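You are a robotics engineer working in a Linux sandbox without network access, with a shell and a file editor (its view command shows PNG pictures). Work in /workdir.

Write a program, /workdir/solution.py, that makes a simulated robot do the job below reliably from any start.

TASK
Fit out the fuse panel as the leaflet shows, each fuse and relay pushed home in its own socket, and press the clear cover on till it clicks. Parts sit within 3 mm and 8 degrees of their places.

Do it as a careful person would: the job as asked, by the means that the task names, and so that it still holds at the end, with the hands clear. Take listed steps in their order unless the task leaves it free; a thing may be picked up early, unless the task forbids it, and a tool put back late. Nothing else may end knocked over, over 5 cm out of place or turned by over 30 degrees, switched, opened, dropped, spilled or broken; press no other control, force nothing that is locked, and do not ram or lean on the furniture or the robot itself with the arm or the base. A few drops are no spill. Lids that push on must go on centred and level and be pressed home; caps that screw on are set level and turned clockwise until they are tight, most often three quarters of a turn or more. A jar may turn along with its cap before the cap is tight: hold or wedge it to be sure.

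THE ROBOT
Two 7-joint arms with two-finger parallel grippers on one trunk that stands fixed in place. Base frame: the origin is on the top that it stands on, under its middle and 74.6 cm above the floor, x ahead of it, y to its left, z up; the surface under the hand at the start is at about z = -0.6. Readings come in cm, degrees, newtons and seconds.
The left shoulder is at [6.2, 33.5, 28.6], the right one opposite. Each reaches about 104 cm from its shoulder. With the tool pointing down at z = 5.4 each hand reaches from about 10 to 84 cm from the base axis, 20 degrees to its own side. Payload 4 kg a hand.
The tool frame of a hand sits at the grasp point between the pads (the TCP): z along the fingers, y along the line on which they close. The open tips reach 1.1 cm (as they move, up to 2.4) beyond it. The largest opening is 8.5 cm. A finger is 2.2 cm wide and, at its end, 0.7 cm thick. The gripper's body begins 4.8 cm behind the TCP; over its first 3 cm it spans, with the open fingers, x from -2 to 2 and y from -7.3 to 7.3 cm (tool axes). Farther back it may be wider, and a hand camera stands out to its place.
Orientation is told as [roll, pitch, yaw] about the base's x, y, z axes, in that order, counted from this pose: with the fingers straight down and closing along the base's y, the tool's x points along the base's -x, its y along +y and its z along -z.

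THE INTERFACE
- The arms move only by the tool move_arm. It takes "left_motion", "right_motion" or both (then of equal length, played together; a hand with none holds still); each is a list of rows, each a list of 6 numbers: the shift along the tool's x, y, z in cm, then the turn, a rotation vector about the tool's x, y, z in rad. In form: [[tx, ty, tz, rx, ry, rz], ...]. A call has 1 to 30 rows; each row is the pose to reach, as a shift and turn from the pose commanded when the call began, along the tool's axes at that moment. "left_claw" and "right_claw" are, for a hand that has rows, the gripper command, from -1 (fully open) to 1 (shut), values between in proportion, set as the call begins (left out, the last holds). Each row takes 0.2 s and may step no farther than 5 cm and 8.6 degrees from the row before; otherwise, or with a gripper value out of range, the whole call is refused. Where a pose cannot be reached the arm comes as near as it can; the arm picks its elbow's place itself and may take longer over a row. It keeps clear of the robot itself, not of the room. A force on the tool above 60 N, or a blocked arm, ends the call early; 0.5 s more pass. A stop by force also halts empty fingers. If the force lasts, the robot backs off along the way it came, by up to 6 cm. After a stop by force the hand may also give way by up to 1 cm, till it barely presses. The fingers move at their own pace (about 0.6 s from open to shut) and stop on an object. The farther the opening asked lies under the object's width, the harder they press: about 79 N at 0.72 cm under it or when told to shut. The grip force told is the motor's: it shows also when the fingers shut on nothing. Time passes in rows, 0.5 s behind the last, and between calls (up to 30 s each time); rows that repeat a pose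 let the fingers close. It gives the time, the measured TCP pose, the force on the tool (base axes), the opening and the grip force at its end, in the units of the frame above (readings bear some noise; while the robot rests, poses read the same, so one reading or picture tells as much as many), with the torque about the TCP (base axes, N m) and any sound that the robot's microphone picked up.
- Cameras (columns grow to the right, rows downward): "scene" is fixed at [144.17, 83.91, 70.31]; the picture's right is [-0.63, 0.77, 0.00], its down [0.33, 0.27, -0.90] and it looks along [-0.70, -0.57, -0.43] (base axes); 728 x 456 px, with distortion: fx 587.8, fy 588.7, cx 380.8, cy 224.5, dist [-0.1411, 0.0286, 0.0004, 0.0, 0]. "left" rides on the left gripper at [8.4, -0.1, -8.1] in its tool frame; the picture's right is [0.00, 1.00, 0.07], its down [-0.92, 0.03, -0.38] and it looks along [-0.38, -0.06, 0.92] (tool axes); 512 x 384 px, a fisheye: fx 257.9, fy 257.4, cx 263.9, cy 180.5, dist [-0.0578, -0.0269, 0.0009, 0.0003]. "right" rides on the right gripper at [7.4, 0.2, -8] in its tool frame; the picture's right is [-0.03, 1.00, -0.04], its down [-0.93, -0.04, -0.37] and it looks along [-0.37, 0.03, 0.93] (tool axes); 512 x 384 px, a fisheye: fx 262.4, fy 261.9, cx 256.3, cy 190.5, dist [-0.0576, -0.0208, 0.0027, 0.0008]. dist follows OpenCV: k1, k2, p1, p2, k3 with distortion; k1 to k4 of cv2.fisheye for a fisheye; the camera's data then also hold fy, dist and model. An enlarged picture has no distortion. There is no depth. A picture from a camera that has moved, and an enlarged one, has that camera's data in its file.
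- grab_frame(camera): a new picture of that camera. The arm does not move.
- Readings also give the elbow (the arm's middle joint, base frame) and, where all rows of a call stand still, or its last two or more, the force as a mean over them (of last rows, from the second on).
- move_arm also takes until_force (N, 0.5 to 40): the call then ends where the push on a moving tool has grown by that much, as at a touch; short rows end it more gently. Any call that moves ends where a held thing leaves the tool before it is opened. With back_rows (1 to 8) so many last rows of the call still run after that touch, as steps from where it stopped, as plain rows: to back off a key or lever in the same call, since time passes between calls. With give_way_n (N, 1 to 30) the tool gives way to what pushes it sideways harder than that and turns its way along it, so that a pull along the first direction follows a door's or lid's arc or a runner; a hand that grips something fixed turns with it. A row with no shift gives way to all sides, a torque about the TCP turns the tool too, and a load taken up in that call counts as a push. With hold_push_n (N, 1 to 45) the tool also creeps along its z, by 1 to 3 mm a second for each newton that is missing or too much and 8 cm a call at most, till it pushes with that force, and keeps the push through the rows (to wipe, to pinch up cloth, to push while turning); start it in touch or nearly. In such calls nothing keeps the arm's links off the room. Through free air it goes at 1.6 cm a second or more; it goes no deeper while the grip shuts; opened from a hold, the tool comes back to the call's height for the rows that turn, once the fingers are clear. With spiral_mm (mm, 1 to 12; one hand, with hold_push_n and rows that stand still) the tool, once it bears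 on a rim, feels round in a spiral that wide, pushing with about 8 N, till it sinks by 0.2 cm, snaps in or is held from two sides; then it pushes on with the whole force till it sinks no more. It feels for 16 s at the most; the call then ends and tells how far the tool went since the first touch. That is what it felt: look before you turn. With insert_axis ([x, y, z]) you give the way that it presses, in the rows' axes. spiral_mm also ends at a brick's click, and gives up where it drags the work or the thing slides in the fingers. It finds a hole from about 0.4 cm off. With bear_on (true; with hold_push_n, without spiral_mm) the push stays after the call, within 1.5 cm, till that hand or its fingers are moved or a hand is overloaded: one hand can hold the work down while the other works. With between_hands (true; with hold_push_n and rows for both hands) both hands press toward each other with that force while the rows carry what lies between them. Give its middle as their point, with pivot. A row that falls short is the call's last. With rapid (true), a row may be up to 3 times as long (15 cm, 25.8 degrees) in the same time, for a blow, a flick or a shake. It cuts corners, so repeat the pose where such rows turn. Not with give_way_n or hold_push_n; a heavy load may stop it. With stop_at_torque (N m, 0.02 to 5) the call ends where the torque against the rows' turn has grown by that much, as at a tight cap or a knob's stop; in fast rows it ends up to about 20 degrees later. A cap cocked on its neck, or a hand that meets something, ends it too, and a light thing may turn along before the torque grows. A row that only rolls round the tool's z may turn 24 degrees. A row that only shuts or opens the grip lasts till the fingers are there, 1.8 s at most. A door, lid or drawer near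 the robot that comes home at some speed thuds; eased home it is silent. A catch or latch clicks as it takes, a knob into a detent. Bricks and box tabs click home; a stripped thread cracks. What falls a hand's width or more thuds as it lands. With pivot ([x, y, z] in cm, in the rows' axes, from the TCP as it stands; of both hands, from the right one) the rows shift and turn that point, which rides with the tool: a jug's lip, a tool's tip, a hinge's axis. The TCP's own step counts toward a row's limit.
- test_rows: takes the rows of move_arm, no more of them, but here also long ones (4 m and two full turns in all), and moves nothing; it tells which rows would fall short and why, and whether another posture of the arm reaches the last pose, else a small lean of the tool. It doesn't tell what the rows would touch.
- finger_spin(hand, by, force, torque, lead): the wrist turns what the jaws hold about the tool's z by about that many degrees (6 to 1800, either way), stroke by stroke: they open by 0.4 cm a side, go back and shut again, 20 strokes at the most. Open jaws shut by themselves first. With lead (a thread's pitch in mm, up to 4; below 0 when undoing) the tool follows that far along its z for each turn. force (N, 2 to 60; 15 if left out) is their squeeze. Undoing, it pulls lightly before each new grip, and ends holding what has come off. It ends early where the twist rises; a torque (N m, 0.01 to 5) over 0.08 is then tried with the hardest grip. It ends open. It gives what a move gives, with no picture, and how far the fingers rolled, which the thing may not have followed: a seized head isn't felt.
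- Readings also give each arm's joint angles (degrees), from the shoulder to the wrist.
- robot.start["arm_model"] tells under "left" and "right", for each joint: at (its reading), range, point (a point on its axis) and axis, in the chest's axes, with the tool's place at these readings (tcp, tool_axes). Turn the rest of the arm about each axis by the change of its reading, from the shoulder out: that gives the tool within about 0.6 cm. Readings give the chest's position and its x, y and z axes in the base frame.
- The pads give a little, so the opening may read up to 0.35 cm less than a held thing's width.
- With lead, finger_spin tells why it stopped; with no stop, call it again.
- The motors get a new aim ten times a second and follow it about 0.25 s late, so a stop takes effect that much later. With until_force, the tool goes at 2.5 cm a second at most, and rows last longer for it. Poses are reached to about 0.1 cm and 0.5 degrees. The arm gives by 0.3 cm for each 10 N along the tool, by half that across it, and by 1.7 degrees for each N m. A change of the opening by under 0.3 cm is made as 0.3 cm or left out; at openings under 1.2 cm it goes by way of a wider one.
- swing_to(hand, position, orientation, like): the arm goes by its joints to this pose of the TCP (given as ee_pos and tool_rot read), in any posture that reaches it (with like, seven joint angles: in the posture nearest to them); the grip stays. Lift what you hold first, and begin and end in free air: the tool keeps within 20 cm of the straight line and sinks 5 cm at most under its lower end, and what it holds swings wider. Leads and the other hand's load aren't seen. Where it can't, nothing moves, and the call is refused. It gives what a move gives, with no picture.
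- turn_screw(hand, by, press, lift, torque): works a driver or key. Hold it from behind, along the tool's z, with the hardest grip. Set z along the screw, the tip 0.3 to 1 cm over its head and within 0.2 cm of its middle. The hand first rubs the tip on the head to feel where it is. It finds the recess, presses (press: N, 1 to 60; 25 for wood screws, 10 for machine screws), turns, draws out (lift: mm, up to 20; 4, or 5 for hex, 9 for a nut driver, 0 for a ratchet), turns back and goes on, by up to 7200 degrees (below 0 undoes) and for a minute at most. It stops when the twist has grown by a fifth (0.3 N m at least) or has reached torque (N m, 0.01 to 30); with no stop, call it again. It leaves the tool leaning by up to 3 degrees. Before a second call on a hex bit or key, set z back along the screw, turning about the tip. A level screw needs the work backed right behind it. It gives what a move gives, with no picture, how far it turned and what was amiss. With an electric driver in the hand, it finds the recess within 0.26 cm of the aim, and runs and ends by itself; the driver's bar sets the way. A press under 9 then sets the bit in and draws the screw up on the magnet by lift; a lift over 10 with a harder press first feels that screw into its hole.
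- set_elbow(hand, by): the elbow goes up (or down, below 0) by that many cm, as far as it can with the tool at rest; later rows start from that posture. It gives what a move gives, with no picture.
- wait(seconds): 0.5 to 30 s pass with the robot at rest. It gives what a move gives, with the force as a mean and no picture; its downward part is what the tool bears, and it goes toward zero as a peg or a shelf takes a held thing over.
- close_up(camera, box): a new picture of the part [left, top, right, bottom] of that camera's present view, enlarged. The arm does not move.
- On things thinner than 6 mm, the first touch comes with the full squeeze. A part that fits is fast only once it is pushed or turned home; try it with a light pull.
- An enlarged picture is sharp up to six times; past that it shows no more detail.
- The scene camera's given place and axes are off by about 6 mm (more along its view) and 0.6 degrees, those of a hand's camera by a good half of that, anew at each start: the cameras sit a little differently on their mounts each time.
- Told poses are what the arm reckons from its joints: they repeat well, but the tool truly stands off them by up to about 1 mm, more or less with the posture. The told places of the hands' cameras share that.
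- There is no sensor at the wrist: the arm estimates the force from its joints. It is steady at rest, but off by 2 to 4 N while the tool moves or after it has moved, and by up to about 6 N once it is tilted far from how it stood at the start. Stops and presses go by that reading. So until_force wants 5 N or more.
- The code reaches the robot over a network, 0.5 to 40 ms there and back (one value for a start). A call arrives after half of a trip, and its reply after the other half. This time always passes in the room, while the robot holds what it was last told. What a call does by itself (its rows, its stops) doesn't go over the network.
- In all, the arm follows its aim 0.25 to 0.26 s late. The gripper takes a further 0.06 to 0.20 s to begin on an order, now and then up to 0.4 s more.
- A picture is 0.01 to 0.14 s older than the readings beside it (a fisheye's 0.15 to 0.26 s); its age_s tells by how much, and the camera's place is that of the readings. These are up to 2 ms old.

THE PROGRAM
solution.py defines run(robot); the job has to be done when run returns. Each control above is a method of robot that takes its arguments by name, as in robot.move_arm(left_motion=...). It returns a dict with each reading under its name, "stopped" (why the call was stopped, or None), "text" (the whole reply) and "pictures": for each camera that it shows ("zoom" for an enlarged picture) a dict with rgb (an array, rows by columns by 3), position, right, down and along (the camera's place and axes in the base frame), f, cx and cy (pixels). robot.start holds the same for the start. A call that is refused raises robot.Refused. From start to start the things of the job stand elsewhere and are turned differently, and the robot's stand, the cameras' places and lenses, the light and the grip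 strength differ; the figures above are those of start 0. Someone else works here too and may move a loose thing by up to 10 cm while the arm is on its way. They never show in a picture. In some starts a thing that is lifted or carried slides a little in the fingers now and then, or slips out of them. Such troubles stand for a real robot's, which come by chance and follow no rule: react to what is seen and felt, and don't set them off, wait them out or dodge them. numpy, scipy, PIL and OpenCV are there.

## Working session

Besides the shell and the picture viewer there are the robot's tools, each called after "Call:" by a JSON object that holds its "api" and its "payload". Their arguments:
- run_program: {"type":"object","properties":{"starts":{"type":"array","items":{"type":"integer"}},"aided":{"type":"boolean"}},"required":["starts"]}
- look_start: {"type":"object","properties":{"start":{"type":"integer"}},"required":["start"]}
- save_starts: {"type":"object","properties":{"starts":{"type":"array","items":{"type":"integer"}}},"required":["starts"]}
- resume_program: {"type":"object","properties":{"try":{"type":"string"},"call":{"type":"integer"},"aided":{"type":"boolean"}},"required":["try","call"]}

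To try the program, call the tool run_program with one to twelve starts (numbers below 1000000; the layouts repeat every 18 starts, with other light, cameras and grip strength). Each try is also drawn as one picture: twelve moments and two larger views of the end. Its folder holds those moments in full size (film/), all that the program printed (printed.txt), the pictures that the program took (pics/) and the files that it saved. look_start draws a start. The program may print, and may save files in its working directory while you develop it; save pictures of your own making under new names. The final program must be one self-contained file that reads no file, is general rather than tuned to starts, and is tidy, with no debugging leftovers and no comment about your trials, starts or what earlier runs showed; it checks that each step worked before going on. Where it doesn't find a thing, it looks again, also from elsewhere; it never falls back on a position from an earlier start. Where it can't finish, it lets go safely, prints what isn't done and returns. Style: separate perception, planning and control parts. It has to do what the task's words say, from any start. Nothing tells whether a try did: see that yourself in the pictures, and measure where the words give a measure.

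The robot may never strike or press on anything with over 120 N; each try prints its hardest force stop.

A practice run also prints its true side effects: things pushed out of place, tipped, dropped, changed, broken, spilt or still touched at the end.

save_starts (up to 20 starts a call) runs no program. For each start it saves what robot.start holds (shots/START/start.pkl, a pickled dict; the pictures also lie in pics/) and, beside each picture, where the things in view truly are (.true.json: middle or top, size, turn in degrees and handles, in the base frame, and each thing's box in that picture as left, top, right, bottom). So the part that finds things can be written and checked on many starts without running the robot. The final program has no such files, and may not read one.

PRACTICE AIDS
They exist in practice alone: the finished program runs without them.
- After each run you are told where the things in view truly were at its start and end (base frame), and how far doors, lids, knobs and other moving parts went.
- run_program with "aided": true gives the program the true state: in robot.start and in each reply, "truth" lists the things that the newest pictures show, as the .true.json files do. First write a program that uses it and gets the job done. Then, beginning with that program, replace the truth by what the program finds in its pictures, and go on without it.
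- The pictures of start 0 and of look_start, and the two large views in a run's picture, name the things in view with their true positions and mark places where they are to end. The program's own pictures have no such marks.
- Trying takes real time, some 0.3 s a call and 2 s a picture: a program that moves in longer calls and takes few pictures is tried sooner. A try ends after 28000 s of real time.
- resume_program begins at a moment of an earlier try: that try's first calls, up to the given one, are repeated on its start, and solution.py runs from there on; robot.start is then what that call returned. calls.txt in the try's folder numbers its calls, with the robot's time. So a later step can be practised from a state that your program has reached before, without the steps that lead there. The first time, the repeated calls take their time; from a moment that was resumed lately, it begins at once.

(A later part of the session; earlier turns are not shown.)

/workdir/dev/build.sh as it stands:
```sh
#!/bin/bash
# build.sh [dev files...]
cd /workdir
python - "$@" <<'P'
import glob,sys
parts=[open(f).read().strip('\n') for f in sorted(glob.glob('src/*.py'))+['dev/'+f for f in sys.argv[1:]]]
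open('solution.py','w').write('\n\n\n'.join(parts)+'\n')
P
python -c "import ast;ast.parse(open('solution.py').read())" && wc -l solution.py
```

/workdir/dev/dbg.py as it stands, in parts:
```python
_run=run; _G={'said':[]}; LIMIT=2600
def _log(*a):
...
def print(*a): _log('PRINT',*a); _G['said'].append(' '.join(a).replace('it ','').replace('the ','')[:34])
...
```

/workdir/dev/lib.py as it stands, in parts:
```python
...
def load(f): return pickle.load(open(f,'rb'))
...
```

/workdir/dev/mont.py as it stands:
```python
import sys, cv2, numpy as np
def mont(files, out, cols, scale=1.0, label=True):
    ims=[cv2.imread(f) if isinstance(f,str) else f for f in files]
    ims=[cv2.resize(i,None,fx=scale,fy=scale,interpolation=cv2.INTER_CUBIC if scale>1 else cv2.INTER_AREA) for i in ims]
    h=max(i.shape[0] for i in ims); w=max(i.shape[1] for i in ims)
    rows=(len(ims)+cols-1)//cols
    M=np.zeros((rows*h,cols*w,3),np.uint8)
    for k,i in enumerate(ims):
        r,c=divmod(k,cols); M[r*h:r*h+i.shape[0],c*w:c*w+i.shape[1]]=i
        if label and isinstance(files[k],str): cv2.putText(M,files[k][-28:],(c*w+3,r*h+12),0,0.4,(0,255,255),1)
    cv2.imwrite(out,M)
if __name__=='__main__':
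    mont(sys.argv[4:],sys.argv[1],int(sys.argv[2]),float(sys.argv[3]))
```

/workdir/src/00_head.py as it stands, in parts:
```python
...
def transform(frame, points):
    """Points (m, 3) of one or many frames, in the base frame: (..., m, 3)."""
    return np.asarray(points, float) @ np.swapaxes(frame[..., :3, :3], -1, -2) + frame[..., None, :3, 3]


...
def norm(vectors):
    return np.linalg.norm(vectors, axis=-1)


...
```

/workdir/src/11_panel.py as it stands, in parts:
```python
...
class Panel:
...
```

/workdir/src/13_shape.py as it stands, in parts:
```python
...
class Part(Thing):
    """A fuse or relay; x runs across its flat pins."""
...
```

View /tmp/m.png

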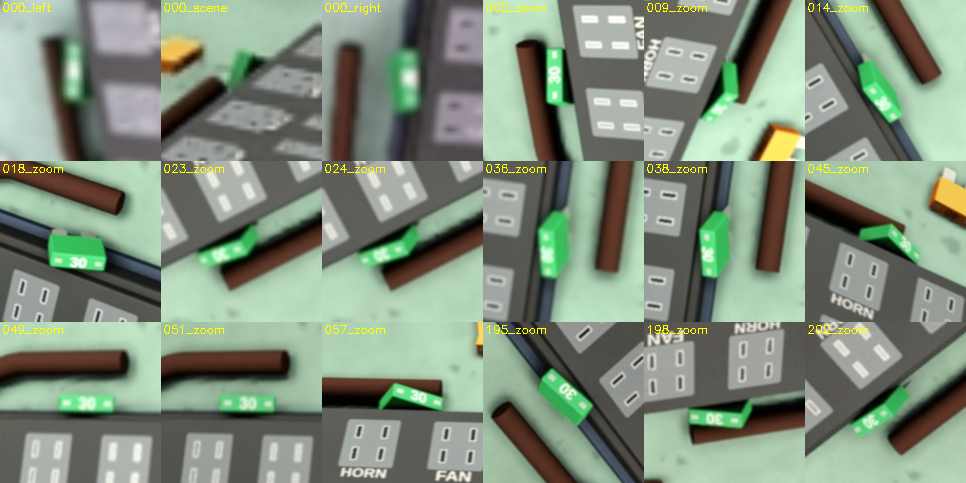

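```bash
cd /workdir && cat src/14_find.py
```

```text
# ======================================================================================
# Perception: finding the loose parts and telling them apart
# ======================================================================================

Face = collections.namedtuple("Face", "view spot kind hue")
LEAST_QUALITY = 0.38
PRINT_CELL = 0.025


def apparent_size(view, mask, spot):
    """Area, width and length of a patch of the picture that lies at a spot, square to the line of sight."""
    across = np.linalg.svd((spot - view.position)[:, None])[0][:, 1:]
    to_cm = np.linalg.inv(view.project(spot + across.T) - view.project(spot))
    points = np.float32(np.argwhere(mask)[:, ::-1] @ to_cm)
    return len(points) * abs(np.linalg.det(to_cm)), *sorted(cv2.minAreaRect(points)[1])


def faces_in(view, level):
    """Evenly coloured patches that have the size of a part or of the cover's handle."""
    rgb = cv2.GaussianBlur(view.rgb, (0, 0), 0.9)
    channels, colours = edge_channels(rgb), Colours(view, rgb)
    even = sum(cv2.Scharr(channels, -1, *way) ** 2 for way in ((1, 0), (0, 1))).sum(-1) < 1.3 ** 2
    sorts = (("20 A", even * colours.vivid, 1.0, (1.5, 4.2)), ("horn", even * colours.pale, 2.0, (1.5, 5.2)),
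             ("fan", even * colours.dark, 2.0, (1.5, 4.6)), ("fan", even * (colours.grey - colours.pale), 2.0, (1.9, 4.0)),
             ("cover", colours.dark, 4.7, (4.5, 7.5)), ("cover", even * (1 - colours.vivid - colours.pale), 5.0, (3.9, 7.0)))
    for kind, mask, height, lengths in sorts:
        _, labels, stats, middles = cv2.connectedComponentsWithStats(np.uint8(mask > 0.5), connectivity=4)
        for k in np.flatnonzero(stats[1:, 4] > 20) + 1:
            if stats[k, 4] < 6000 and view.shows(np.cumsum(stats[k, :4].reshape(2, 2), 0), 3).all():
                spot, inside = view.on_level(middles[k], level + height), labels == k
                area, short, long = apparent_size(view, inside, spot)
                if 0.7 < area < 14 and short > 0.45 and lengths[0] < long < lengths[1] and (kind != "cover" or long > 1.8 * short):
                    yield Face(view, spot, kind, colours.mean_hue(inside))


def seed_groups(views, level):
    """The faces of all views, grouped by place and colour; the best attested group comes first."""
    faces = [face for view in views for face in faces_in(view, level)]
    alike = np.array([[a.kind == b.kind and norm(a.spot - b.spot) < 1.9 and (a.kind not in FUSES or hue_gap(a.hue, b.hue) < 14)
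                       for a in faces] for b in faces])
    while alike.any():
        members = np.flatnonzero(alike[alike.sum(1).argmax()])
        alike[members] = alike[:, members] = False
        yield [faces[k] for k in members]


def measure_hue(views, part):
    """A fuse's hue, where possible from the faces that the light does not wash out."""
    hues, weights = [], []
    for view in views:
        rgb, beyond = silhouette(view, part, part.frame)
        colours = Colours(view, rgb[beyond < -1])
        hues.append((colours.hue - part.hue + 180) % 360 - 180)
        weights.append((colours.vivid > 0.9) * np.where(colours.washed_out, 0.01, 1) * (np.abs(hues[-1]) < 55))
    hues, weights = np.concatenate(hues), np.concatenate(weights)
    order = hues.argsort()
    return part.hue + hues[order][np.searchsorted(weights[order].cumsum(), weights.sum() / 2)] * (weights.sum() > 0)


def is_pale(views, part):
    """Goes by the face that looks upward most: the sides of a pale relay may lie in deep shade."""
    normals = np.vstack([np.eye(3), -np.eye(3)])
    normal = normals[(normals @ part.frame[2, :3]).argmax()]
    middle = transform(part.frame, [normal * part.half])[0]
    return np.median([Colours(view, Patch(view, middle, 5, 0.1).rgb).light for view in views]) > -0.18


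def may_be(thing, kind):
    """Whether a face or a thing has about the colour of a kind."""
    if thing.kind in FUSES and kind in FUSES:
        return hue_gap(thing.hue, HUES_DEG[kind]) < 40
    return thing.kind == kind or {thing.kind, kind} == set(PALE_RELAYS)


def has_own_hue(thing, casts_deg):
    """Whether a fuse's hue is nearer to that of its rating than to any other."""
    hue = thing.hue - np.mean(casts_deg)
    return not thing.is_fuse or min(FUSES, key=lambda kind: hue_gap(hue, HUES_DEG[kind]) - 3 * (kind == thing.kind)) == thing.kind


def find_things(views, kinds, panel, solids, on_panel=False, region=None):
    """All that lies on the bench, or on the panel, beside the known solids and looks like one of the kinds."""
    level, found = panel.centre[2] if on_panel else panel.bench, []
    for group in seed_groups(views, level):
        face, spot = group[0], np.mean([face.spot for face in group], 0)
        showing = list(dict.fromkeys(face.view for face in group))
        beside_panel = panel.boxes()[0].distance(np.r_[spot[:2], panel.bench + 1])
        in_region = (beside_panel < 1.0 if on_panel else beside_panel > 0.3) and (not region or region.distance(spot) < 0)
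        explained = any(norm(spot - thing.centre) < 2.3 and thing.quality > 0.5 and may_be(face, thing.kind) for thing in found)
        explained |= any(solid.distance(spot) < -1.5 for solid in solids)
        attested = len(showing) >= 0.3 * sum(view.shows(view.project(spot), 25) for view in views)
        kind = next((kind for kind in kinds if may_be(face, kind)), None)
        if explained or not (in_region and attested and kind):
            continue
        thing = Cover(panel.scale) if kind == "cover" else Part(kind, panel.scale, face.hue)
        fit = fit_lying(showing[:3], thing, spot, level, solids)
        if fit[0] < 0.57 and kind != "cover" and len(showing) > 1:
            leaning_fit = fit_anyhow(showing[:3], thing, spot + 0.4 * Z, solids)
            fit = lying_or_leaning(fit, leaning_fit, 0.04)
        thing.quality, thing.frame = fit
        if thing.quality > LEAST_QUALITY and (kind not in RELAYS or is_pale(showing, thing) == (kind in PALE_RELAYS)):
            thing.hue = measure_hue(showing, thing)
            found.append(thing)
    return found


def find_standing(views, kinds, panel, racks):
    """The fuses that still stand in the racks' slots, where their colour may hardly differ from the wood."""
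    found = []
    for rack, kind in itertools.product(racks, sorted(set(kinds) & set(FUSES))):
        fuse = Part(kind, panel.scale, HUES_DEG[kind])
        axes = rack.frame[:3, :3] @ turn(Z, [0, 90])
        centres = transform(rack.frame, grid(*[spread(-h, h, 0.13) for h in rack.half[:2]], [rack.half[2] + fuse.half[2]]))
        shown = np.array([view.shows(view.project(centres), 15) for view in views])
        if shown.any():
            scores = sum(match_scores(view, fuse, axes, centres) * mask for view, mask in zip(views, shown) if mask.any())
            way, index = np.unravel_index((scores / (shown.sum(0) + 0.5)).argmax(), scores.shape)
            showing = list(itertools.compress(views, shown[:, index])) or views
            fuse.quality, fuse.frame = best_fit(showing, fuse, [pose(axes[way], centres[index])], (0.3, 0.3, 0.1, 2, 2, 3))
            fuse.hue = measure_hue(showing, fuse)
            found.append(fuse)
    return [fuse for fuse in found if fuse.quality > 0.48 and may_be(fuse, fuse.kind)]


def choose_parts(candidates, kinds, casts_deg):
    """Picks the best candidate for each of the kinds, as far as there is one, and names it so.

    All hues may be off by one of the given casts.
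    """
    distinct = []
    for thing in sorted(candidates, key=lambda thing: -thing.quality):
        if thing.quality > LEAST_QUALITY and all(norm(thing.centre - other.centre) > 1.9 for other in distinct):
            distinct.append(thing)

    def fitness(thing, kind, cast_deg):
        if thing.is_fuse and kind in FUSES:
            return max(1 - (hue_gap(thing.hue, HUES_DEG[kind] + cast_deg) / 40) ** 2, 0)
        if {thing.kind, kind} <= set(PALE_RELAYS):
            return min(1 + 2 * thing.horn_evidence * (1 if kind == "horn" else -1), 1.2)
        return thing.kind == kind

    choices = []
    for cast_deg in casts_deg:
        merits = np.reshape([thing.quality * fitness(thing, kind, cast_deg) for thing in distinct for kind in kinds], (-1, len(kinds)))
        rows, columns = linear_sum_assignment(-merits)
        choices.append((merits[rows, columns].sum(), [(r, c) for r, c in zip(rows, columns) if merits[r, c] > 0.3]))
    pairs = max(choices)[1]
    for row, column in pairs:
        distinct[row].kind = kinds[column]
    return [distinct[row] for row, _ in pairs]


def relay_word(views, panel, index):
    """The word on a socket's label, at the size at which it is printed on the relay."""
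    xs, ys = np.arange(-0.9, 0.91, PRINT_CELL) / 0.71, np.arange(0.25, -0.26, -PRINT_CELL) / 0.71
    view = label_views(views, panel, index)[0]
    return view.sample(view.grey(), panel.place(sheet(pose(position=SOCKETS[index] - 2.02 * Y), xs, ys)))[0]


def horn_evidence(views, relay, words):
    """Above zero if a pale relay is the horn's: by the word on its top or, failing that, faintly by its whiteness."""
    steps = np.arange(-1.6, 1.61, PRINT_CELL) * relay.half[0] / 1.2
    tops = [view.sample(view.grey(), sheet(relay.frame @ pose(turn(Z, degrees)), steps, -steps, relay.half[2]))[0]
            for view in views for degrees in range(0, 360, 90)]
    pump, horn = (max(-cv2.matchTemplate(top, words[kind], cv2.TM_CCOEFF_NORMED).min() for top in tops) for kind in PALE_RELAYS)
    if max(pump, horn) > 0.68:
        return horn - pump
    return 0.1 * (np.mean([np.percentile(Colours(view, Patch(view, relay.centre, 12, 0.1).rgb).light, 90) for view in views]) - 0.38)
```

```bash
cd /workdir && sed -i 's/LIMIT=2600/LIMIT=800/' dev/dbg.py && dev/build.sh rec.py dbg.py && ls shots | sort -n | tr '\n' ' ' && cat dev/truth.py && df -h /workdir | tail -1
```

```text
2404 solution.py
0 1 2 3 4 5 6 7 8 9 10 11 12 13 14 15 16 17 18 19 20 21 22 23 24 25 26 27 28 29 30 31 32 33 34 35 38 56 import json,pickle,numpy as np
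def truth(s):
    th={}
    for c in ['scene','left','right']:
        for t in json.load(open(f'/workdir/shots/{s}/pics/000_{c}.true.json'))['things']:
            th[(t['name'],tuple(t['centre']))]=t
    return list(th.values())
def start(s): return pickle.load(open(f'/workdir/shots/{s}/start.pkl','rb'))
ALL=list(range(36))+[38,56]
/dev/vda        252G  8.1G   74G  10% /
```

Call:
{"api": "run_program", "payload": {"starts": [100,106], "aided": true}}

```text
start 100: the program ran to its end; ended at 804 s after 400 calls; force stops 0; side effects: none; picture: runs/028_start100/film.png
truly, at the start (base frame, cm): fifty amp blade fuse middle [62.6, 64.2, -0.5], turned -85.0 degrees; twenty amp blade fuse middle [82.1, 53.8, -0.5], turned -127.0 degrees; thirty amp blade fuse middle [58.8, 16.7, -0.5], turned 157.0 degrees; sixty amp blade fuse middle [55.7, 47.4, -0.5], turned -93.0 degrees; forty amp blade fuse middle [79.9, 62.1, -0.5], turned 36.0 degrees; twenty amp blade fuse middle [67.9, 40.7, -0.5], turned 46.0 degrees; thirty amp blade fuse middle [91.9, 27.1, -0.5], turned -170.0 degrees; forty amp blade fuse middle [88.5, 33.1, -0.5], turned -74.0 degrees; twenty amp blade fuse middle [83.4, 27.1, -0.5], turned -175.0 degrees; fifty amp blade fuse middle [59.4, 52.2, -0.5], turned -22.0 degrees; thirty amp blade fuse middle [70.1, 21.1, -0.5], turned 123.0 degrees; sixty amp blade fuse middle [37.0, 36.5, -0.5], turned -75.0 degrees; pump relay middle [14.7, 23.2, 0.2], turned 9.0 degrees; fan relay middle [42.8, 39.9, 0.2], turned 148.0 degrees; horn relay middle [64.6, 13.6, 0.2], turned 47.0 degrees; fan relay middle [50.8, 21.2, 1.0], turned -142.0 degrees
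truly, at the end (base frame, cm): fifty amp blade fuse middle [62.6, 64.2, -0.5], turned -85.0 degrees; twenty amp blade fuse middle [82.1, 53.8, -0.5], turned -127.0 degrees; thirty amp blade fuse middle [58.8, 16.7, -0.5], turned 157.0 degrees; sixty amp blade fuse middle [55.7, 47.4, -0.5], turned -93.0 degrees; forty amp blade fuse middle [79.9, 62.1, -0.5], turned 36.0 degrees; twenty amp blade fuse middle [67.9, 40.7, -0.5], turned 46.0 degrees; thirty amp blade fuse middle [91.9, 27.1, -0.5], turned -170.0 degrees; forty amp blade fuse middle [88.5, 33.1, -0.5], turned -74.0 degrees; twenty amp blade fuse middle [83.4, 27.1, -0.5], turned -175.0 degrees; fifty amp blade fuse middle [59.4, 52.2, -0.5], turned -22.0 degrees; thirty amp blade fuse middle [70.1, 21.1, -0.5], turned 123.0 degrees; sixty amp blade fuse middle [37.0, 36.5, -0.5], turned -75.0 degrees; pump relay middle [42.0, 28.4, 1.1], turned -46.0 degrees; fan relay middle [42.8, 39.9, 0.2], turned 148.0 degrees; horn relay middle [64.6, 13.6, 0.2], turned 47.0 degrees; fan relay middle [50.8, 21.2, 1.0], turned -142.0 degrees
sim 804 cpu 204 refused 0 pump: fingers did not close on it x1; pump: lies a little differently x3; pump: has slipped out of fingers x1; pump: is nowhere to be seen x2; TIMEOUT x1

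start 106: the program ran to its end; ended at 802 s after 556 calls; force stops 0; side effects: none; picture: runs/028_start106/film.png
truly, at the start (base frame, cm): fifty amp blade fuse middle [54.0, 8.5, 0.0], turned -80.0 degrees; twenty amp blade fuse middle [22.1, -9.9, 0.0], turned -100.0 degrees; thirty amp blade fuse middle [40.0, -6.2, 0.0], turned -169.0 degrees; sixty amp blade fuse middle [24.8, 16.8, 0.0], turned -123.0 degrees; forty amp blade fuse middle [29.6, -23.1, 0.0], turned 16.0 degrees; twenty amp blade fuse middle [33.6, -17.8, 0.0], turned -26.0 degrees; thirty amp blade fuse middle [51.1, -12.6, 1.5], turned 84.0 degrees; forty amp blade fuse middle [46.1, -19.5, 0.0], turned -100.0 degrees; twenty amp blade fuse middle [64.1, -18.9, 0.0], turned -176.0 degrees; fifty amp blade fuse middle [21.2, -21.1, 0.0], turned 104.0 degrees; thirty amp blade fuse middle [38.4, 15.1, 0.0], turned 30.0 degrees; sixty amp blade fuse middle [57.6, -22.1, 0.0], turned 151.0 degrees; pump relay middle [60.9, 4.8, 0.7], turned -65.0 degrees; fan relay middle [67.7, -5.1, 1.2], turned -6.0 degrees; horn relay middle [74.5, -2.0, 0.7], turned -67.0 degrees; fan relay middle [80.7, -6.4, 0.7], turned 124.0 degrees
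truly, at the end (base frame, cm): fifty amp blade fuse middle [54.0, 8.5, 0.0], turned -80.0 degrees; twenty amp blade fuse middle [56.6, -5.3, 3.2], turned 174.0 degrees; thirty amp blade fuse middle [40.0, -6.2, 0.0], turned -169.0 degrees; sixty amp blade fuse middle [24.8, 16.8, 0.0], turned -123.0 degrees; forty amp blade fuse middle [29.6, -23.1, 0.0], turned 16.0 degrees; twenty amp blade fuse middle [59.7, -1.6, 3.2], turned 174.0 degrees; thirty amp blade fuse middle [51.1, -12.6, 1.5], turned 84.0 degrees; forty amp blade fuse middle [46.1, -19.5, 0.0], turned -100.0 degrees; twenty amp blade fuse middle [48.7, -0.5, 3.2], turned 174.0 degrees; fifty amp blade fuse middle [21.2, -21.1, 0.0], turned 104.0 degrees; thirty amp blade fuse middle [57.0, -1.3, 3.8], turned 174.0 degrees; sixty amp blade fuse middle [57.6, -22.1, 0.0], turned 151.0 degrees; pump relay middle [61.1, -10.2, 3.4], turned 174.0 degrees; fan relay middle [48.4, -9.0, 3.5], turned 174.0 degrees; horn relay middle [52.6, -9.4, 3.4], turned 174.0 degrees; fan relay middle [56.9, -9.8, 3.4], turned 174.0 degrees
sim 802 cpu 123 refused 3 STOCK 16 x1; TIMEOUT x1
```

```bash
cd /workdir && grep "##" runs/028_start100/log.txt | cut -c1-150 | head -60; grep "## stock" runs/028_start106/log.txt
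```

```text
## inspect fan q0.70 2 [43.2 39.7  0.4] vs fan d[-0.25 -0.02  0.1 ] tilt 90/90 0.0
## inspect fan q0.59 3 [50.5 21.6  1.1] vs fan d[ 0.13 -0.07  0.01] tilt 92/90 0.0
## inspect 30 A q0.79 2 [59.2 16.5 -0.3] vs thirty d[-0.22  0.    0.14] tilt 90/90 0.0
## inspect horn q0.69 3 [64.1 13.3  0.4] vs horn d[-0.25 -0.16  0.03] tilt 90/90 0.39
## inspect 20 A q0.68 3 [67.4 40.4 -0.3] vs twenty d[-0.22 -0.09  0.04] tilt 90/90 0.0
## inspect 20 A q0.63 3 [82.4 54.2 -0.3] vs twenty d[-0.22  0.05  0.12] tilt 90/90 0.0
## inspect 40 A q0.71 3 [80.3 62.5 -0.3] vs forty d[-0.22  0.11  0.06] tilt 90/90 0.0
## inspect 20 A q0.77 3 [84.  27.1 -0.3] vs twenty d[-0.22 -0.03  0.04] tilt 90/90 0.0
## inspect cover q0.55 3 [36.5 15.5  3.9]  0.0
## inspect pump q0.57 3 [14.2 23.   0.4] vs pump d[-0.24  0.08  0.03] tilt 90/90 -0.4
## stock 17 [56.49 32.28  2.59] 42.4 0.966 -0.71 50 20 30 60 40 20 30 40 20 50 30 60 pump fan horn fan cover
## plan pump [14.2 23.   0.4] left relocate y tilt 40 skew 0 cost 13
## look pump q0.66 dtip[ 0.02  0.06 -0.12] rot[-0.7 -0.1  0. ] vs pump d[-0.25 -0.    0.15] tilt 90/90
## PRINT pump: the fingers did not close on it
## inspect pump q0.55 3 [14.2 23.   0.4] vs pump d[-0.24  0.16 -0.04] tilt 90/90 -0.35
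## plan pump [14.2 23.   0.4] left relocate y tilt 35 skew 0 cost 18
## look pump q0.40 dtip[0.01 0.05 4.42] rot[-179.5    0.    -0.2] vs pump d[-0.25 -0.09  0.97] tilt 90/90
## PRINT pump: it lies a little differently
## plan pump [14.3 23.1  0.5] left relocate y tilt 35 skew 0 cost 17
## look pump q0.39 dtip[-0.   -0.12 -0.03] rot[-2.  0.  0.] vs pump d[-0.25 -0.06  1.  ] tilt 90/90
## hand pump q0.86 dtip[-0.11 -0.02  0.03] rot[-0.1 -0.  -0. ] vs pump d[-0.28  0.03  0.93] tilt 90/88
## plan pump [53.5 11.2  0.5] left insert y tilt 55 skew 0 cost 19
## look pump q0.61 dtip[-0.    0.04  4.74] rot[-178.6    0.     0. ] vs pump d[-0.25  0.13  0.27] tilt 90/90
## PRINT pump: it lies a little differently
## plan pump [53.3 11.1  0.5] left insert y tilt 50 skew 0 cost 25
## look pump q0.68 dtip[0.   0.08 0.51] rot[-1.3 -0.  -0. ] vs pump d[-0.25  0.01 -0.24] tilt 90/90
## PRINT pump: it lies a little differently
## plan pump [53.7 11.5  0.5] left insert y tilt 50 skew 0 cost 14
## look pump q0.71 dtip[ 0.    0.02 -0.01] rot[ 0.1 -0.   0. ] vs pump d[-0.25 -0.   -0.23] tilt 90/90
## hand pump q0.86 dtip[-0.04  0.03  0.07] rot[-0.1 -0.1  0.1] vs pump d[-0.46 -0.03 -0.29] tilt 90/88
## PRINT pump: it has slipped out of the fingers
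## found []
## found [([53.2, 32.5, 6.4], 0.46), ([50.1, 30.1, 6.0], 0.5)]
## inspect pump q0.30 3 [49.7 29.9  4.5] vs pump d[-0.98 -4.68  7.6 ] tilt 93/162 -0.01
## inspect pump q0.32 3 [54.2 31.6  6.9] vs fan d[ -4.86   4.28 -10.02] tilt 38/90 -0.04
## found [([41.7, 28.5, 0.4], 0.51)]
## found []
## inspect pump q0.39 3 [42.2 28.5  0.8] vs pump d[ 0.11 -0.11  0.14] tilt 162/162 -0.0
## found [([41.5, 28.2, 0.9], 0.48)]
## found []
## inspect pump q0.46 3 [42.  28.5  0.7] vs pump d[-0.06 -0.01  0.12] tilt 162/162 -0.0
## PRINT pump: it is nowhere to be seen
## found [([41.9, 28.5, 0.9], 0.47)]
## found [([49.3, 31.0, 4.9], 0.46)]
## inspect pump q0.34 3 [42.2 28.6  0.9] vs pump d[ 0.02 -0.17  0.25] tilt 159/162 -0.0
## inspect pump q0.26 3 [48.8 32.   4.4] vs pump d[ 6.66 -4.77  2.16] tilt 87/162 -0.03
## PRINT pump: it is nowhere to be seen
## found [([41.8, 28.4, 0.7], 0.47)]
## found [([58.4, 39.5, 6.0], 0.52)]
## inspect pump q0.33 3 [58.8 38.1  6.5] vs twenty d[-6.82  4.54 -7.95] tilt 13/90 -0.02
## PRINT TIMEOUT
## stock 16 [55.   -5.39  2.85] 174.2 0.924 -0.3 50 20 30 60 40 20 30 40 20 50 30 60 pump fan horn fan cover
```

```bash
cd /workdir && cat src/13_shape.py
```

```text
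# ======================================================================================
# Perception: the pose of a thing of known shape, from its edges in one or more views
# ======================================================================================

def spread(low, high, spacing):
    count = max(int(round((high - low) / spacing)), 1)
    return low + (high - low) * (np.arange(count) + 0.5) / count


def box_edges(centre, half, spacing):
    """Samples of a box's edges: point, direction and the normals of the two faces, (n, 4, 3)."""
    edges = []
    for (along, a, b), way_a, way_b in itertools.product(((X, Y, Z), (Y, Z, X), (Z, X, Y)), (1, -1), (1, -1)):
        corner = centre + (way_a * a + way_b * b) * half
        reach = 0.92 * along @ half
        edges += [(corner + along * t, along, way_a * a, way_b * b) for t in spread(-reach, reach, spacing)]
    return np.array(edges)


class Thing:
    """Something to be fitted. Its frame is at the middle of the body that the fingers take, z up as fitted."""

    def __init__(self, kind, half, rounding, hue=0.0):
        self.kind, self.half, self.rounding, self.hue = kind, half, rounding, hue
        self.is_fuse = kind in FUSES
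        self.frame, self.quality, self.horn_evidence = None, 0.0, 0.0
        self.faces = np.array([((normal + np.roll(np.abs(normal), 1) * a + np.roll(np.abs(normal), 2) * b) * half, normal)
                               for normal in np.vstack([np.eye(3), -np.eye(3)]) for a, b in grid(*[[-0.6, 0.6]] * 2)])
        self.coarse_edges, self.edges = (np.vstack([box_edges(0 * Z, half - rounding, spacing), self.other_edges(spacing)])
                                         for spacing in (0.5, 0.2))

    @property
    def centre(self):
        return self.frame[:3, 3]

    def seat(self, socket, depth):
        """The pose in which the thing has entered a socket by a depth; at its full stroke it is home."""
        return socket @ pose(position=(-self.tip - depth) * Z)

    def tip_in(self, socket):
        """Where the lower end is, in a socket's frame."""
        return transform(inverse(socket) @ self.frame, [self.tip * Z])[0]

    def skin(self):
        """Points on the surface, in the thing's frame."""
        return np.vstack([box.surface(self.radius / 6) for box in self.boxes(np.eye(4))])

    def hidden(self, points, eyes):
        """Whether the body stands between points and eyes, all in the thing's frame."""
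        rays = eyes - points + 1e-9
        a, b = (-self.half - points) / rays, (self.half - points) / rays
        return np.maximum(np.minimum(a, b).max(-1), 0) < np.maximum(a, b).min(-1)

    def edge_weights(self, edges, eyes):
        """1 for an edge on the outline, less for one between two faces in view, 0 for a hidden one."""
        rays = eyes - edges[:, 0]
        facing = ((rays * edges[:, 2]).sum(-1) > 0).astype(int) + ((rays * edges[:, 3]).sum(-1) > 0)
        weights = np.array([0.0, 1.0, 0.4])[facing]
        pin = ~edges[:, 2].any(1)
        weights[..., pin] = ~self.hidden(edges[pin, 0], eyes)
        return weights


class Part(Thing):
    """A fuse or relay; x runs across its flat pins."""
    radius, cell = 3.0, 0.13

    def __init__(self, kind, scale, hue):
        if kind in FUSES:
            half, pins, pin_half, pin_length = (0.45, 1.46, 1.075), grid([0], [-0.815, 0.815]), 0.41, 1.27
        else:
            half, pins, pin_half, pin_length = (1.2, 1.4, 1.25), grid([-0.71, 0.71], [-0.75, 0.75]), 0.32, 1.11
        half = np.multiply(half, scale)
        self.pins, self.pin_half, self.stroke = pins * scale, pin_half * scale, pin_length * scale
        self.tip = -half[2] - self.stroke
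        self.pin_spots = np.array([(x, y, z) for x, y in self.pins for z in spread(self.tip, -half[2], 0.4)])
        flat, on_edge = pose(turn(Y, -90), half[0] * Z), pose(turn(X, 90), half[1] * Z)
        on_top, on_pins = pose(turn(X, 180), half[2] * Z), pose(position=-self.tip * Z)
        self.rests, self.odd_rests = ([flat], [on_edge, on_top]) if kind in FUSES else ([flat, on_edge], [on_top, on_pins])
        super().__init__(kind, half, 0.12 if kind in FUSES else 0.16, hue)

    def other_edges(self, spacing):
        edges = []
        for x, y in self.pins:
            edges += [((x, y + way * self.pin_half, z), Z, 0 * Z, 0 * Z)
                      for way in (1, -1) for z in spread(self.tip + 0.15, -self.half[2] - 0.05, spacing)]
            edges += [((x, y + t, self.tip), Y, 0 * Z, 0 * Z) for t in spread(-0.2, 0.2, spacing)]
        return np.array(edges)

    def boxes(self, frame):
        reach = np.abs(self.pins).max(0) + [0.05, self.pin_half]
        return [Box(frame, self.half), Box.between(frame, (*-reach, self.tip), (*reach, 0))]


class Cover(Thing):
    """The clear cover. Its body is the handle, which runs along y."""
    radius, cell = 13.5, 0.2

    def __init__(self, scale):
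        half, self.shell = np.multiply((0.69, 3.0, 0.85), scale), np.multiply((7.32, 10.12, 1.95), scale)
        self.tip, self.stroke = -half[2] - 2 * self.shell[2], LEDGE_DEPTH * scale
        self.pin_spots = np.zeros((0, 3))
        self.rests = [pose(position=-self.tip * Z)]
        super().__init__("cover", half, 0.3)

    def other_edges(self, spacing):
        return box_edges((self.tip + self.shell[2]) * Z, self.shell, 3 * spacing)

    def boxes(self, frame):
        return [Box(frame, self.half), Box(frame @ pose(position=(self.tip + self.shell[2]) * Z), self.shell)]


def edge_channels(rgb):
    logs = np.log(rgb.astype(np.float32) + 30)
    mean = logs.mean(-1, keepdims=True)
    return 0.6 * mean + 1.6 * (logs - mean)


class Patch:
    """The picture of the surroundings of a point, square to the line of sight, in cells of one size."""

    def __init__(self, view, centre, cells, cell):
        self.centre, self.cell, self.eye = centre, cell, view.position
        self.distance = norm(centre - self.eye)
        along = unit(centre - self.eye)
        right = unit(np.cross(view.frame[:3, 1], along))
        self.axes = np.stack([right, np.cross(along, right), along], -1)
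        steps = np.arange(-3 * cells - 1, 3 * cells + 2) * cell / 3
        rgb, shown = view.sample(view.rgb, sheet(pose(self.axes, centre), steps, steps))
        self.rgb = cv2.resize(rgb, (2 * cells + 1,) * 2, interpolation=cv2.INTER_AREA)
        self.shown = shown[1::3, 1::3]

    def cells(self, offsets):
        local = offsets @ self.axes
        return local[..., :2] / (1 + local[..., 2:] / self.distance) / self.cell

    def edges(self):
        """Edge strength times the cosine and the sine of twice the edge's direction."""
        channels = edge_channels(self.rgb)
        dx, dy = cv2.Scharr(channels, -1, 1, 0) / 16, cv2.Scharr(channels, -1, 0, 1) / 16
        level = cv2.dilate((dx * dx + dy * dy).sum(-1), np.ones((3, 3))) + 0.07 ** 2
        return [1.4 * cv2.GaussianBlur(a.sum(-1) / level * self.shown, (0, 0), 0.7) for a in (dy * dy - dx * dx, -2 * dx * dy)]


def unhidden(points, eye, solids):
    """Whether the points are in view past solids that stand close to them."""
    rays = points + np.multiply.outer([0.1, 0.4, 0.8, 1.3, 1.9, 2.6, 3.5, 4.5], unit(eye - points))
    return gaps(solids, as_balls(rays), 0.1).min(0) > -0.03


def match_scores(view, part, axes, centres, solids=()):
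    """How well the shape explains the view, for each orientation (rows) and place (columns)."""
    middle, cell = centres.mean(0), part.cell
    window, reach = int(part.radius / cell), int(1.15 * norm(centres - middle).max() / cell) + 1
    patch = Patch(view, middle, window + reach, cell)
    colours = Colours(view, patch.rgb)
    layers = np.array(patch.edges() + [colours.body(part) * patch.shown, colours.pale * patch.shown], np.float32)
    side = layers.shape[1]

    def indices(points, layer):
        cells = np.clip(np.rint(patch.cells(points @ np.swapaxes(axes, 1, 2))), -window, window).astype(int) + side // 2
        return (layer * side + cells[..., 1]) * side + cells[..., 0]

    def in_view(points):
        return unhidden(middle + points @ np.swapaxes(axes, 1, 2), patch.eye, solids) if solids else 1

    eyes = ((patch.eye - middle) @ axes)[:, None]
    edges = part.coarse_edges
    along = edges[:, 1] @ np.swapaxes(axes, 1, 2) @ patch.axes[:, :2]
    angle = 2 * np.arctan2(along[..., 1], along[..., 0])
    seen = part.edge_weights(edges, eyes) * in_view(edges[:, 0])
    on_edges = seen * norm(along)
    areas = part.half.prod() / np.abs(part.faces[:, 1] @ part.half) * in_view(part.faces[:, 0])
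    on_body = 1.2 * areas * np.maximum((unit(eyes - part.faces[:, 0]) * part.faces[:, 1]).sum(-1), 0)
    on_pins = ~part.hidden(part.pin_spots, eyes) * in_view(part.pin_spots) * (0.15 + 0.85 * np.abs(unit(eyes)[..., 0]))
    weights = np.hstack([on_edges * np.cos(angle), on_edges * np.sin(angle), on_body, on_pins]).astype(np.float32)
    places = np.hstack([indices(points, layer) for layer, points in
                        enumerate((edges[:, 0], edges[:, 0], part.faces[:, 0], part.pin_spots))])
    used, columns = np.unique(places.ravel(), return_inverse=True)
    templates = csr_matrix((weights.ravel(), columns, np.arange(len(axes) + 1) * weights.shape[1]))
    templates.eliminate_zeros()
    shifts = np.clip(np.rint(patch.cells(centres - middle)), -reach, reach).astype(int) @ [1, side]
    shifts, which = np.unique(shifts, return_inverse=True)
    full = (np.hstack([on_edges * seen, 0 * seen, on_body, on_pins]) * patch.shown.ravel()[places % side ** 2]).sum(1) + 8
    return (templates @ layers.ravel()[used[:, None] + shifts] / np.float32(full[:, None]))[:, which]


def best_matches(views, part, axes, centres, count):
    """The best few clearly different poses among all these orientations at all these places."""
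    scores = sum(match_scores(view, part, axes, centres) for view in views) / len(views)
    places, best = scores.argmax(1), scores.max(1)
    matches = []
    while len(matches) < count and best.max() > -1:
        index = best.argmax()
        matches.append((best[index], pose(axes[index], centres[places[index]])))
        alike = np.einsum("nij,ij->nj", axes, axes[index])
        best[(np.abs(alike[:, 0]) > 0.9) & (alike[:, 2] > 0.9)] = -1
    return matches


def edge_misses(view, channels, part, frame, reach, solids):
    """For the edge samples in view: their places, normals, how far off the picture has them, and their weights."""
    edges = part.edges
    weights = part.edge_weights(edges, transform(inverse(frame), [view.position]))
    points, rays = transform(frame, edges[:, 0]), transform(frame, edges[:, 0]) - view.position
    normals = np.cross(edges[:, 1] @ frame[:3, :3].T, unit(rays))
    lengths, normals = norm(normals), unit(normals)
    outward = (unit(edges[:, 2] + edges[:, 3]) @ frame[:3, :3].T * normals).sum(1)
    rounding = part.rounding * (np.abs(edges[:, 0]) < part.half).all(1)
    points = points + normals * (rounding * np.where(weights == 1, np.sign(outward), outward))[:, None]
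    keep = (weights > 0) & (lengths > 0.25) & unhidden(points, view.position, solids)
    points, normals = points[keep], normals[keep]
    grain = max(norm(rays).mean() / view.focal[0], 0.03)
    offsets = np.arange(-reach - 2 * grain, reach + 2.01 * grain, grain / 2)
    profiles, shown = view.sample(channels, points[:, None] + normals[:, None] * offsets[:, None])
    slopes = 5 * norm(ndimage.gaussian_filter1d(profiles, 1.3, axis=1, order=1, mode="nearest"))
    crests = slopes == ndimage.maximum_filter1d(slopes, 3, axis=1)
    merit = crests * slopes / (slopes + 0.15) * np.exp(-0.7 * (offsets / (reach + grain)) ** 2)
    near = np.abs(np.arange(len(offsets)) - merit.argmax(1)[:, None]) <= 1
    misses, contrast = peak(slopes * near, offsets)
    return points, normals, misses, weights[keep] ** 2 * lengths[keep] * shown.all(1), ramp(contrast, 0.02, 0.08), grain


def refine(views, part, frame, freedom, axes=np.eye(3), solids=()):
    """Moves a pose onto the edges in the views; returns it and the share of its edges that are there.

    The freedom tells how far it may be off along and about the given axes, in cm and degrees.
    """
    channels = [edge_channels(view.rgb) for view in views]
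    stiffness = np.kron(np.eye(2), axes.T) / np.r_[freedom[:3], np.radians(freedom[3:])][:, None]
    moved = np.zeros(6)
    for reach in (0.3, 0.2, 0.12, 0.08, 0.08):
        rows, wanted, shares = [stiffness], [-stiffness @ moved], []
        for view, image in zip(views, channels):
            points, normals, misses, weights, found, grain = edge_misses(view, image, part, frame, reach, solids)
            trust = np.sqrt(weights * found / (1 + (misses / (0.4 * reach)) ** 2)) / grain
            rows.append(np.hstack([normals, np.cross(points - frame[:3, 3], normals)]) * trust[:, None])
            wanted.append(misses * trust)
            shares.append((weights * found * ramp(np.abs(misses), 0.06 + 0.6 * grain, 0.02 + 0.3 * grain)).sum() / max(weights.sum(), 20))
        step = np.linalg.lstsq(np.vstack(rows), np.concatenate(wanted), rcond=None)[0]
        frame = pose(rotation(step[3:]) @ frame[:3, :3], frame[:3, 3] + step[:3])
        moved += step
    return frame, np.mean(shares)


def silhouette(view, part, frame):
    """The picture of a body, and for each of its pixels how many millimetres it lies beyond the outline."""
    patch = Patch(view, frame[:3, 3], 36, 0.1)
    corners = patch.cells(grid(*[[-1, 1]] * 3) * part.half @ frame[:3, :3].T) + 36
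    body = cv2.fillConvexPoly(np.zeros((73, 73), np.uint8), cv2.convexHull(np.rint(corners).astype(np.int32)), 1)
    return patch.rgb, ndimage.distance_transform_edt(1 - body) - ndimage.distance_transform_edt(body)


def isolation(view, part, frame):
    """The share of the body's outline beyond which its colour does not go on."""
    rgb, beyond = silhouette(view, part, frame)
    channels = edge_channels(rgb)
    own = np.median(channels[beyond < -1], 0)
    return ramp(norm(channels[(beyond > 3) & (beyond < 7)] - own), 0.1, 0.25).mean()


def print_agreement(views, part, frame):
    """The share of the faces in view that look as they should: the top printed, the others plain."""
    spots = grid(*[np.linspace(-0.6, 0.6, 13)] * 2)
    plane = np.c_[spots, np.ones(len(spots))]
    agreements, weights = [0.5], [0.1]
    for view, normal in itertools.product(views, np.vstack([np.eye(3), -np.eye(3)])):
        points = transform(frame, (normal + spots @ np.eye(3)[normal == 0]) * part.half)
        facing = unit(view.position - points.mean(0)) @ frame[:3, :3] @ normal
        if facing > 0.25:
            logs = np.log(view.sample(view.rgb, points)[0].mean(-1) + 20)
            printed = ramp(np.std(logs - plane @ np.linalg.lstsq(plane, logs, rcond=None)[0]), 0.03, 0.09)
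            agreements.append(printed if normal[2] > 0 else 1 - printed)
            weights.append(facing)
    return np.average(agreements, weights=weights)


def best_fit(views, part, frames, freedom, solids=()):
    """Refines each pose and returns the best one's quality, from 0 to about 1, and the pose."""
    fits = []
    solids = [solid for solid in solids if solid.distance(frames[0][:3, 3]) < part.radius + 4]
    for frame in frames:
        frame, share = refine(views, part, frame, freedom, solids=solids)
        match = np.mean([match_scores(view, part, frame[None, :3, :3], frame[None, :3, 3], solids) for view in views])
        isolated = np.mean([isolation(view, part, frame) for view in views])
        overlap = -min([solid.distance(transform(frame, part.skin())).min() for solid in solids], default=0)
        printing = 1 if part.kind == "cover" else 0.75 + 0.27 * print_agreement(views, part, frame)
        fits.append(((share + match) / 2 * min(isolated + 0.15, 1) * ramp(overlap, 1.2, 0.25) * printing, frame))
    return max(fits, key=lambda fit: fit[0])


def all_orientations(step_deg=13):
    """Evenly spread orientations, without the half turn about z that leaves a part the same."""
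    count = int(41253 / step_deg ** 2)
    tilts = turn(Z, 137.508 * np.arange(count)) @ turn(Y, np.degrees(np.arccos(np.linspace(1, -1, count))))
    return (tilts[:, None] @ turn(Z, spread(0, 180, step_deg))).reshape(-1, 3, 3)


def both_ways_round(frames):
    """The poses, and the same poses turned by half a turn about their z, which leaves a thing the same."""
    frames = np.reshape(frames, (-1, 4, 4))
    return np.vstack([frames, frames @ pose(turn(Z, 180))])


def look_alikes(part, frame):
    """The poses in which the body fills about the same room, with the pins on any side."""
    turns = Rotation.create_group("O").as_matrix()
    turns = turns[(np.abs(np.abs(turns) @ part.half - part.half).max(1) < 0.25) & (turns[..., 0].sum(1) > 0)]
    return frame @ pose(turns)


def fit_lying(views, part, spot, level, solids, reach=1.2, oddly=False):
    """The best pose of a thing that lies squarely at a level near a spot, on a usual or on an odd side."""
    steps, frames = np.arange(-reach, reach + 0.01, 0.125), []
    yaws = turn(Z, spread(0, 360, min(6, 30 / part.radius)))
    for rest in part.odd_rests if oddly else part.rests:
        centres = grid(spot[0] + steps, spot[1] + steps, [level + rest[2, 3]])
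        frames += [frame for _, frame in best_matches(views, part, yaws @ rest[:3, :3], centres, 2)]
    return best_fit(views, part, frames, (1, 1, 0.004, 0.1, 0.1, 20), solids)


def fit_anyhow(views, part, spot, solids, reach=1.4):
    """The best pose of a part that may stand or lean in any way near a spot."""
    offsets, freedom = grid(*[np.arange(-reach, reach + 0.01, 0.2)] * 3), (1, 1, 0.5, 20, 20, 20)
    matches = best_matches(views, part, all_orientations(), spot + offsets[norm(offsets) < 1.15 * reach], 10)
    _, frame = best_fit(views, part, [frame for _, frame in matches], freedom, solids)
    _, frame = best_fit(views, part, look_alikes(part, frame), freedom, solids)
    nudges = np.vstack([0 * Z, np.eye(3), -np.eye(3)])
    return best_fit(views, part, pose(turn(nudges, 9) @ frame[:3, :3], frame[:3, 3] + 0.18 * np.cross(Z, nudges)), freedom, solids)


def lying_or_leaning(lying_fit, leaning_fit, lead):
    """The fit that is to be believed: the free one only if it is a different pose, and better by a lead."""
    alike = any(np.less(difference(way, leaning_fit[1]), (0.3, 5)).all() for way in both_ways_round(lying_fit[1]))
    if alike:
        return max(lying_fit[0], leaning_fit[0]), lying_fit[1]
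    return leaning_fit if leaning_fit[0] > lying_fit[0] + lead else lying_fit


def fit_in_hand(views, part, tool, grip):
    """The share of a held thing's edges that are seen, and its pose; it may have slid or turned between the pads.

    A turn, or a shift along the line of sight, hardly shows, so it is believed only where nothing else fits.
    """
    frame, closing = tool @ inverse(grip), tool[:3, 1]
    across = unit(np.cross(closing, frame[:3, 3] - views[0].position))
    axes = np.stack([across, closing, np.cross(across, closing)], -1)

    def best(shifts, turns_deg, freedom):
        fits = [refine(views, part, pose(turn(closing, degrees) @ frame[:3, :3], frame[:3, 3] + shift * across), freedom, axes)
                for shift, degrees in grid(shifts, turns_deg)]
        return max(fits, key=lambda fit: fit[1] - np.dot(difference(fit[0], frame), (0.06, 0.002)))[::-1]

    shifts = [0] if part.kind == "cover" else [0, -0.45, 0.45]
    straight = best(shifts, [0], (0.3, 0.03, 0.02, 0.3, 0.3, 0.3))
    return straight if straight[0] > 0.5 else best(shifts, (0, -14, 14), (0.3, 0.03, 0.2, 0.3, 5, 0.3))
```

```bash
cd /workdir && cat > dev/t72.py <<'E'
exec(open('/workdir/dev/lib.py').read())
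import re
for run in sorted(_g.glob('/workdir/runs/02[4568]_*')):
    D=[]
    for f in sorted(_g.glob(run+'/v*_look.pkl')):
        d=load(f)
        if d['thing'][0]=='cover' or not d['truth']: continue
        p=Panel(*d['panel']); t=Part(d['thing'][0],p.scale,0); c=transform(d['F'],[[0,0,-t.stroke/2]])[0]; T=min(d['truth'],key=lambda t:norm(c-t['centre'])); D.append(T['centre']-c)
    L=open(run+'/log.txt').read()
    P=[float(x) for x in re.findall(r'## press (\S+) \S+ True',L)][4:-1]
    print(run[-11:],'true-est',np.median(D,0).round(2) if D else None,'press',np.round(np.percentile(P,[15,50,85]),2) if P else None,'miss',L.count('did not close'),'slip',L.count('has slipped'),round(p.scale,3))
E
python dev/t72.py; cat src/31_views.py; grep -n "def plan_press" -A16 src/32_grasp.py; grep -n "def tip_reach\|def finger\|TIP" -A6 src/32_grasp.py | head -50
```

```text
/024_start0 true-est [ 0.03  0.03 -0.01] press [-0.06 -0.05 -0.02] miss 0 slip 0 0.964
024_start15 true-est [ 0.04  0.1  -0.03] press None miss 0 slip 0 0.98
024_start20 true-est [0.01 0.02 0.  ] press [-0.02  0.    0.07] miss 0 slip 0 0.975
024_start24 true-est [-0.01  0.    0.04] press [-0.    0.07  0.11] miss 2 slip 1 0.936
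024_start29 true-est [ 0.01  0.03 -0.03] press [-0.05  0.01  0.07] miss 1 slip 0 0.983
/024_start3 true-est [-0.01 -0.05  0.01] press [-0.04 -0.02  0.09] miss 0 slip 0 0.96
024_start30 true-est [0.   0.06 0.04] press [0.01 0.06 0.09] miss 0 slip 1 0.935
/024_start4 true-est [-0.01  0.05 -0.02] press [-0.04 -0.04  0.04] miss 1 slip 0 0.99
/024_start5 true-est [ 0.01  0.06 -0.06] press [-0.1  -0.09 -0.08] miss 1 slip 3 0.952
/024_start9 true-est [ 0.06 -0.   -0.02] press [-0.08 -0.06  0.  ] miss 1 slip 0 0.961
025_start15 true-est [ 0.03  0.03 -0.  ] press None miss 0 slip 1 0.98
025_start19 true-est [-0.1  -0.07  0.08] press [0.07 0.1  0.14] miss 0 slip 1 0.929
025_start21 true-est [ 0.04  0.02 -0.02] press [-0.08 -0.06 -0.01] miss 1 slip 0 0.96
025_start25 true-est [-0.02 -0.04  0.01] press [-0.04 -0.02  0.03] miss 0 slip 0 0.934
025_start26 true-est [-0.01  0.04  0.04] press [-0.03 -0.    0.1 ] miss 0 slip 0 0.925
025_start28 true-est [-0.04 -0.02 -0.04] press [-0.05 -0.02  0.02] miss 0 slip 0 0.969
025_start30 true-est [0.   0.05 0.03] press [0.02 0.05 0.09] miss 0 slip 0 0.934
025_start31 true-est [ 0.04  0.02 -0.01] press [-0.09 -0.04 -0.  ] miss 1 slip 0 0.946
025_start32 true-est [-0.01  0.02  0.03] press [-0.05 -0.04  0.01] miss 1 slip 1 0.93
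025_start33 true-est [-0.02  0.   -0.04] press [-0.02  0.04  0.09] miss 0 slip 0 0.981
025_start34 true-est [ 0.03  0.04 -0.05] press [-0.06 -0.04 -0.03] miss 0 slip 0 0.926
025_start35 true-est [ 0.02 -0.11 -0.11] press [-0.11 -0.06 -0.01] miss 0 slip 0 0.94
026_start15 true-est [ 0.02  0.06 -0.06] press [-0.04 -0.02  0.04] miss 0 slip 0 0.979
026_start35 true-est [-0.01 -0.08 -0.09] press [-0.12 -0.06 -0.03] miss 0 slip 0 0.942
026_start40 true-est [-0.05  0.07  0.09] press [0.03 0.05 0.11] miss 0 slip 0 0.994
026_start51 true-est [-0.05  0.04 -0.05] press [-0.04 -0.01  0.04] miss 0 slip 1 0.982
026_start53 true-est [ 0.02 -0.03 -0.05] press [-0.05 -0.05 -0.03] miss 0 slip 0 0.94
026_start69 true-est [ 0.08  0.08 -0.09] press [-0.07 -0.03 -0.01] miss 1 slip 0 0.98
28_start100 true-est [ 0.07  0.07 -0.25] press None miss 1 slip 1 0.966
28_start106 true-est [ 0.11  0.03 -0.11] press [-0.01  0.01  0.03] miss 0 slip 0 0.925
# ======================================================================================
# Planning: where to look from
# ======================================================================================

SIGHT_AXES = turn(Y, -10)       # its z is the middle of what the hand camera sees past the fingers


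def leaning(leans_deg, count=8):
    """Directions that lean from straight up by these angles, all round."""
    lean, azimuth = np.radians(grid(leans_deg, np.arange(count) * 360 / count)).T
    directions = np.c_[np.sin(lean) * np.cos(azimuth), np.sin(lean) * np.sin(azimuth), np.cos(lean)]
    return np.unique(directions.round(6) + 0.0, axis=0)


def view_poses(camera_place, target, wanted_side, distances, leans_deg=(0, 12, 24, 36, 46)):
    """Tool poses that put the target before the camera, and what each costs for its wrong side or distance."""
    sides = np.vstack([wanted_side, leaning(leans_deg)])
    side_index, roll, distance = grid(range(len(sides)), range(0, 360, 45), distances).T
    sides = sides[side_index.astype(int)]
    across = unit(np.cross(Y, -sides))
    axes = np.stack([across, np.cross(-sides, across), -sides], -1) @ turn(Z, roll) @ SIGHT_AXES.T
    tools = pose(axes, target + sides * distance[:, None] - axes @ camera_place)
    off_side = np.degrees(np.arccos(np.clip(sides @ wanted_side, -1, 1)))
    return tools, 0.25 * off_side + 0.3 * np.abs(distance - distances[0])


def in_sight(eyes, targets, boxes, spare=1.0):
    """Whether the lines from the eyes to the targets pass the boxes."""
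    points = eyes + np.multiply.outer(np.linspace(0.05, 0.9, 14), targets - eyes)
    return gaps(boxes, as_balls(points), spare + 1).min(0) > spare


def survey_poses(camera_place, panel):
    """Tool poses that look down on the bench round the panel, from before the leaflet."""
    spots = transform(panel.frame, grid(range(-36, 37, 12), (-16, -2, 12), [-3]))
    tools = np.vstack([view_poses(camera_place, spot, Z, [45], (18, 32))[0][::3] for spot in spots])
    eyes = transform(inverse(panel.frame) @ tools, [camera_place])[:, 0]
    return tools[eyes[:, 1] < 22]


def covered(tools, camera_place, cells):
    """Which cells of the bench the wide views from each tool pose show well."""
    rays = cells - transform(tools, [camera_place])
    local = rays @ (tools[..., :3, :3] @ SIGHT_AXES)
    inside = (np.abs(local[..., :2]) < local[..., 2:] * [0.4, 0.72]).all(-1)
    return inside & (norm(rays) < 62) & (unit(rays)[..., 2] < -0.7)
203:def plan_press(arm, thing, home, boxes):
204-    """The tool's pose with the fingertips on a thing that is home, and the posture above that; or None."""
205-    tools, costs = touch_poses((0, 8, 15, 22), (0, 90, 180, 270))
206-    paths = place_path(home @ shifted(tools, thing.half[2] * Z))
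207-    presses = best_postures(arm.kinematics, paths, costs + 3 * np.abs(tools[:, 0, 0]), arm.joints, boxes,
208-                            lambda k: is_clear(paths[k], [0.0], boxes))
209-    return next(((paths[k, 1], joints[0]) for _, k, joints in presses), None)
210-
211-
212-def drag_touches(points, bench, tools, ways):
213-    """Yields places (tools, ways, 3) for the fingertips to shift a thing from, best first, and whether they bear on it.
214-
215-    They are low behind it, high behind it, and on its top.
216-    """
217-    middle, top = points.mean(0), points[:, 2].max()
218-    for height in (max(bench + 0.3, middle[2] - 0.2), max(bench + 0.3, top - 0.6)):
219-        foot = np.r_[middle[:2], height]
```

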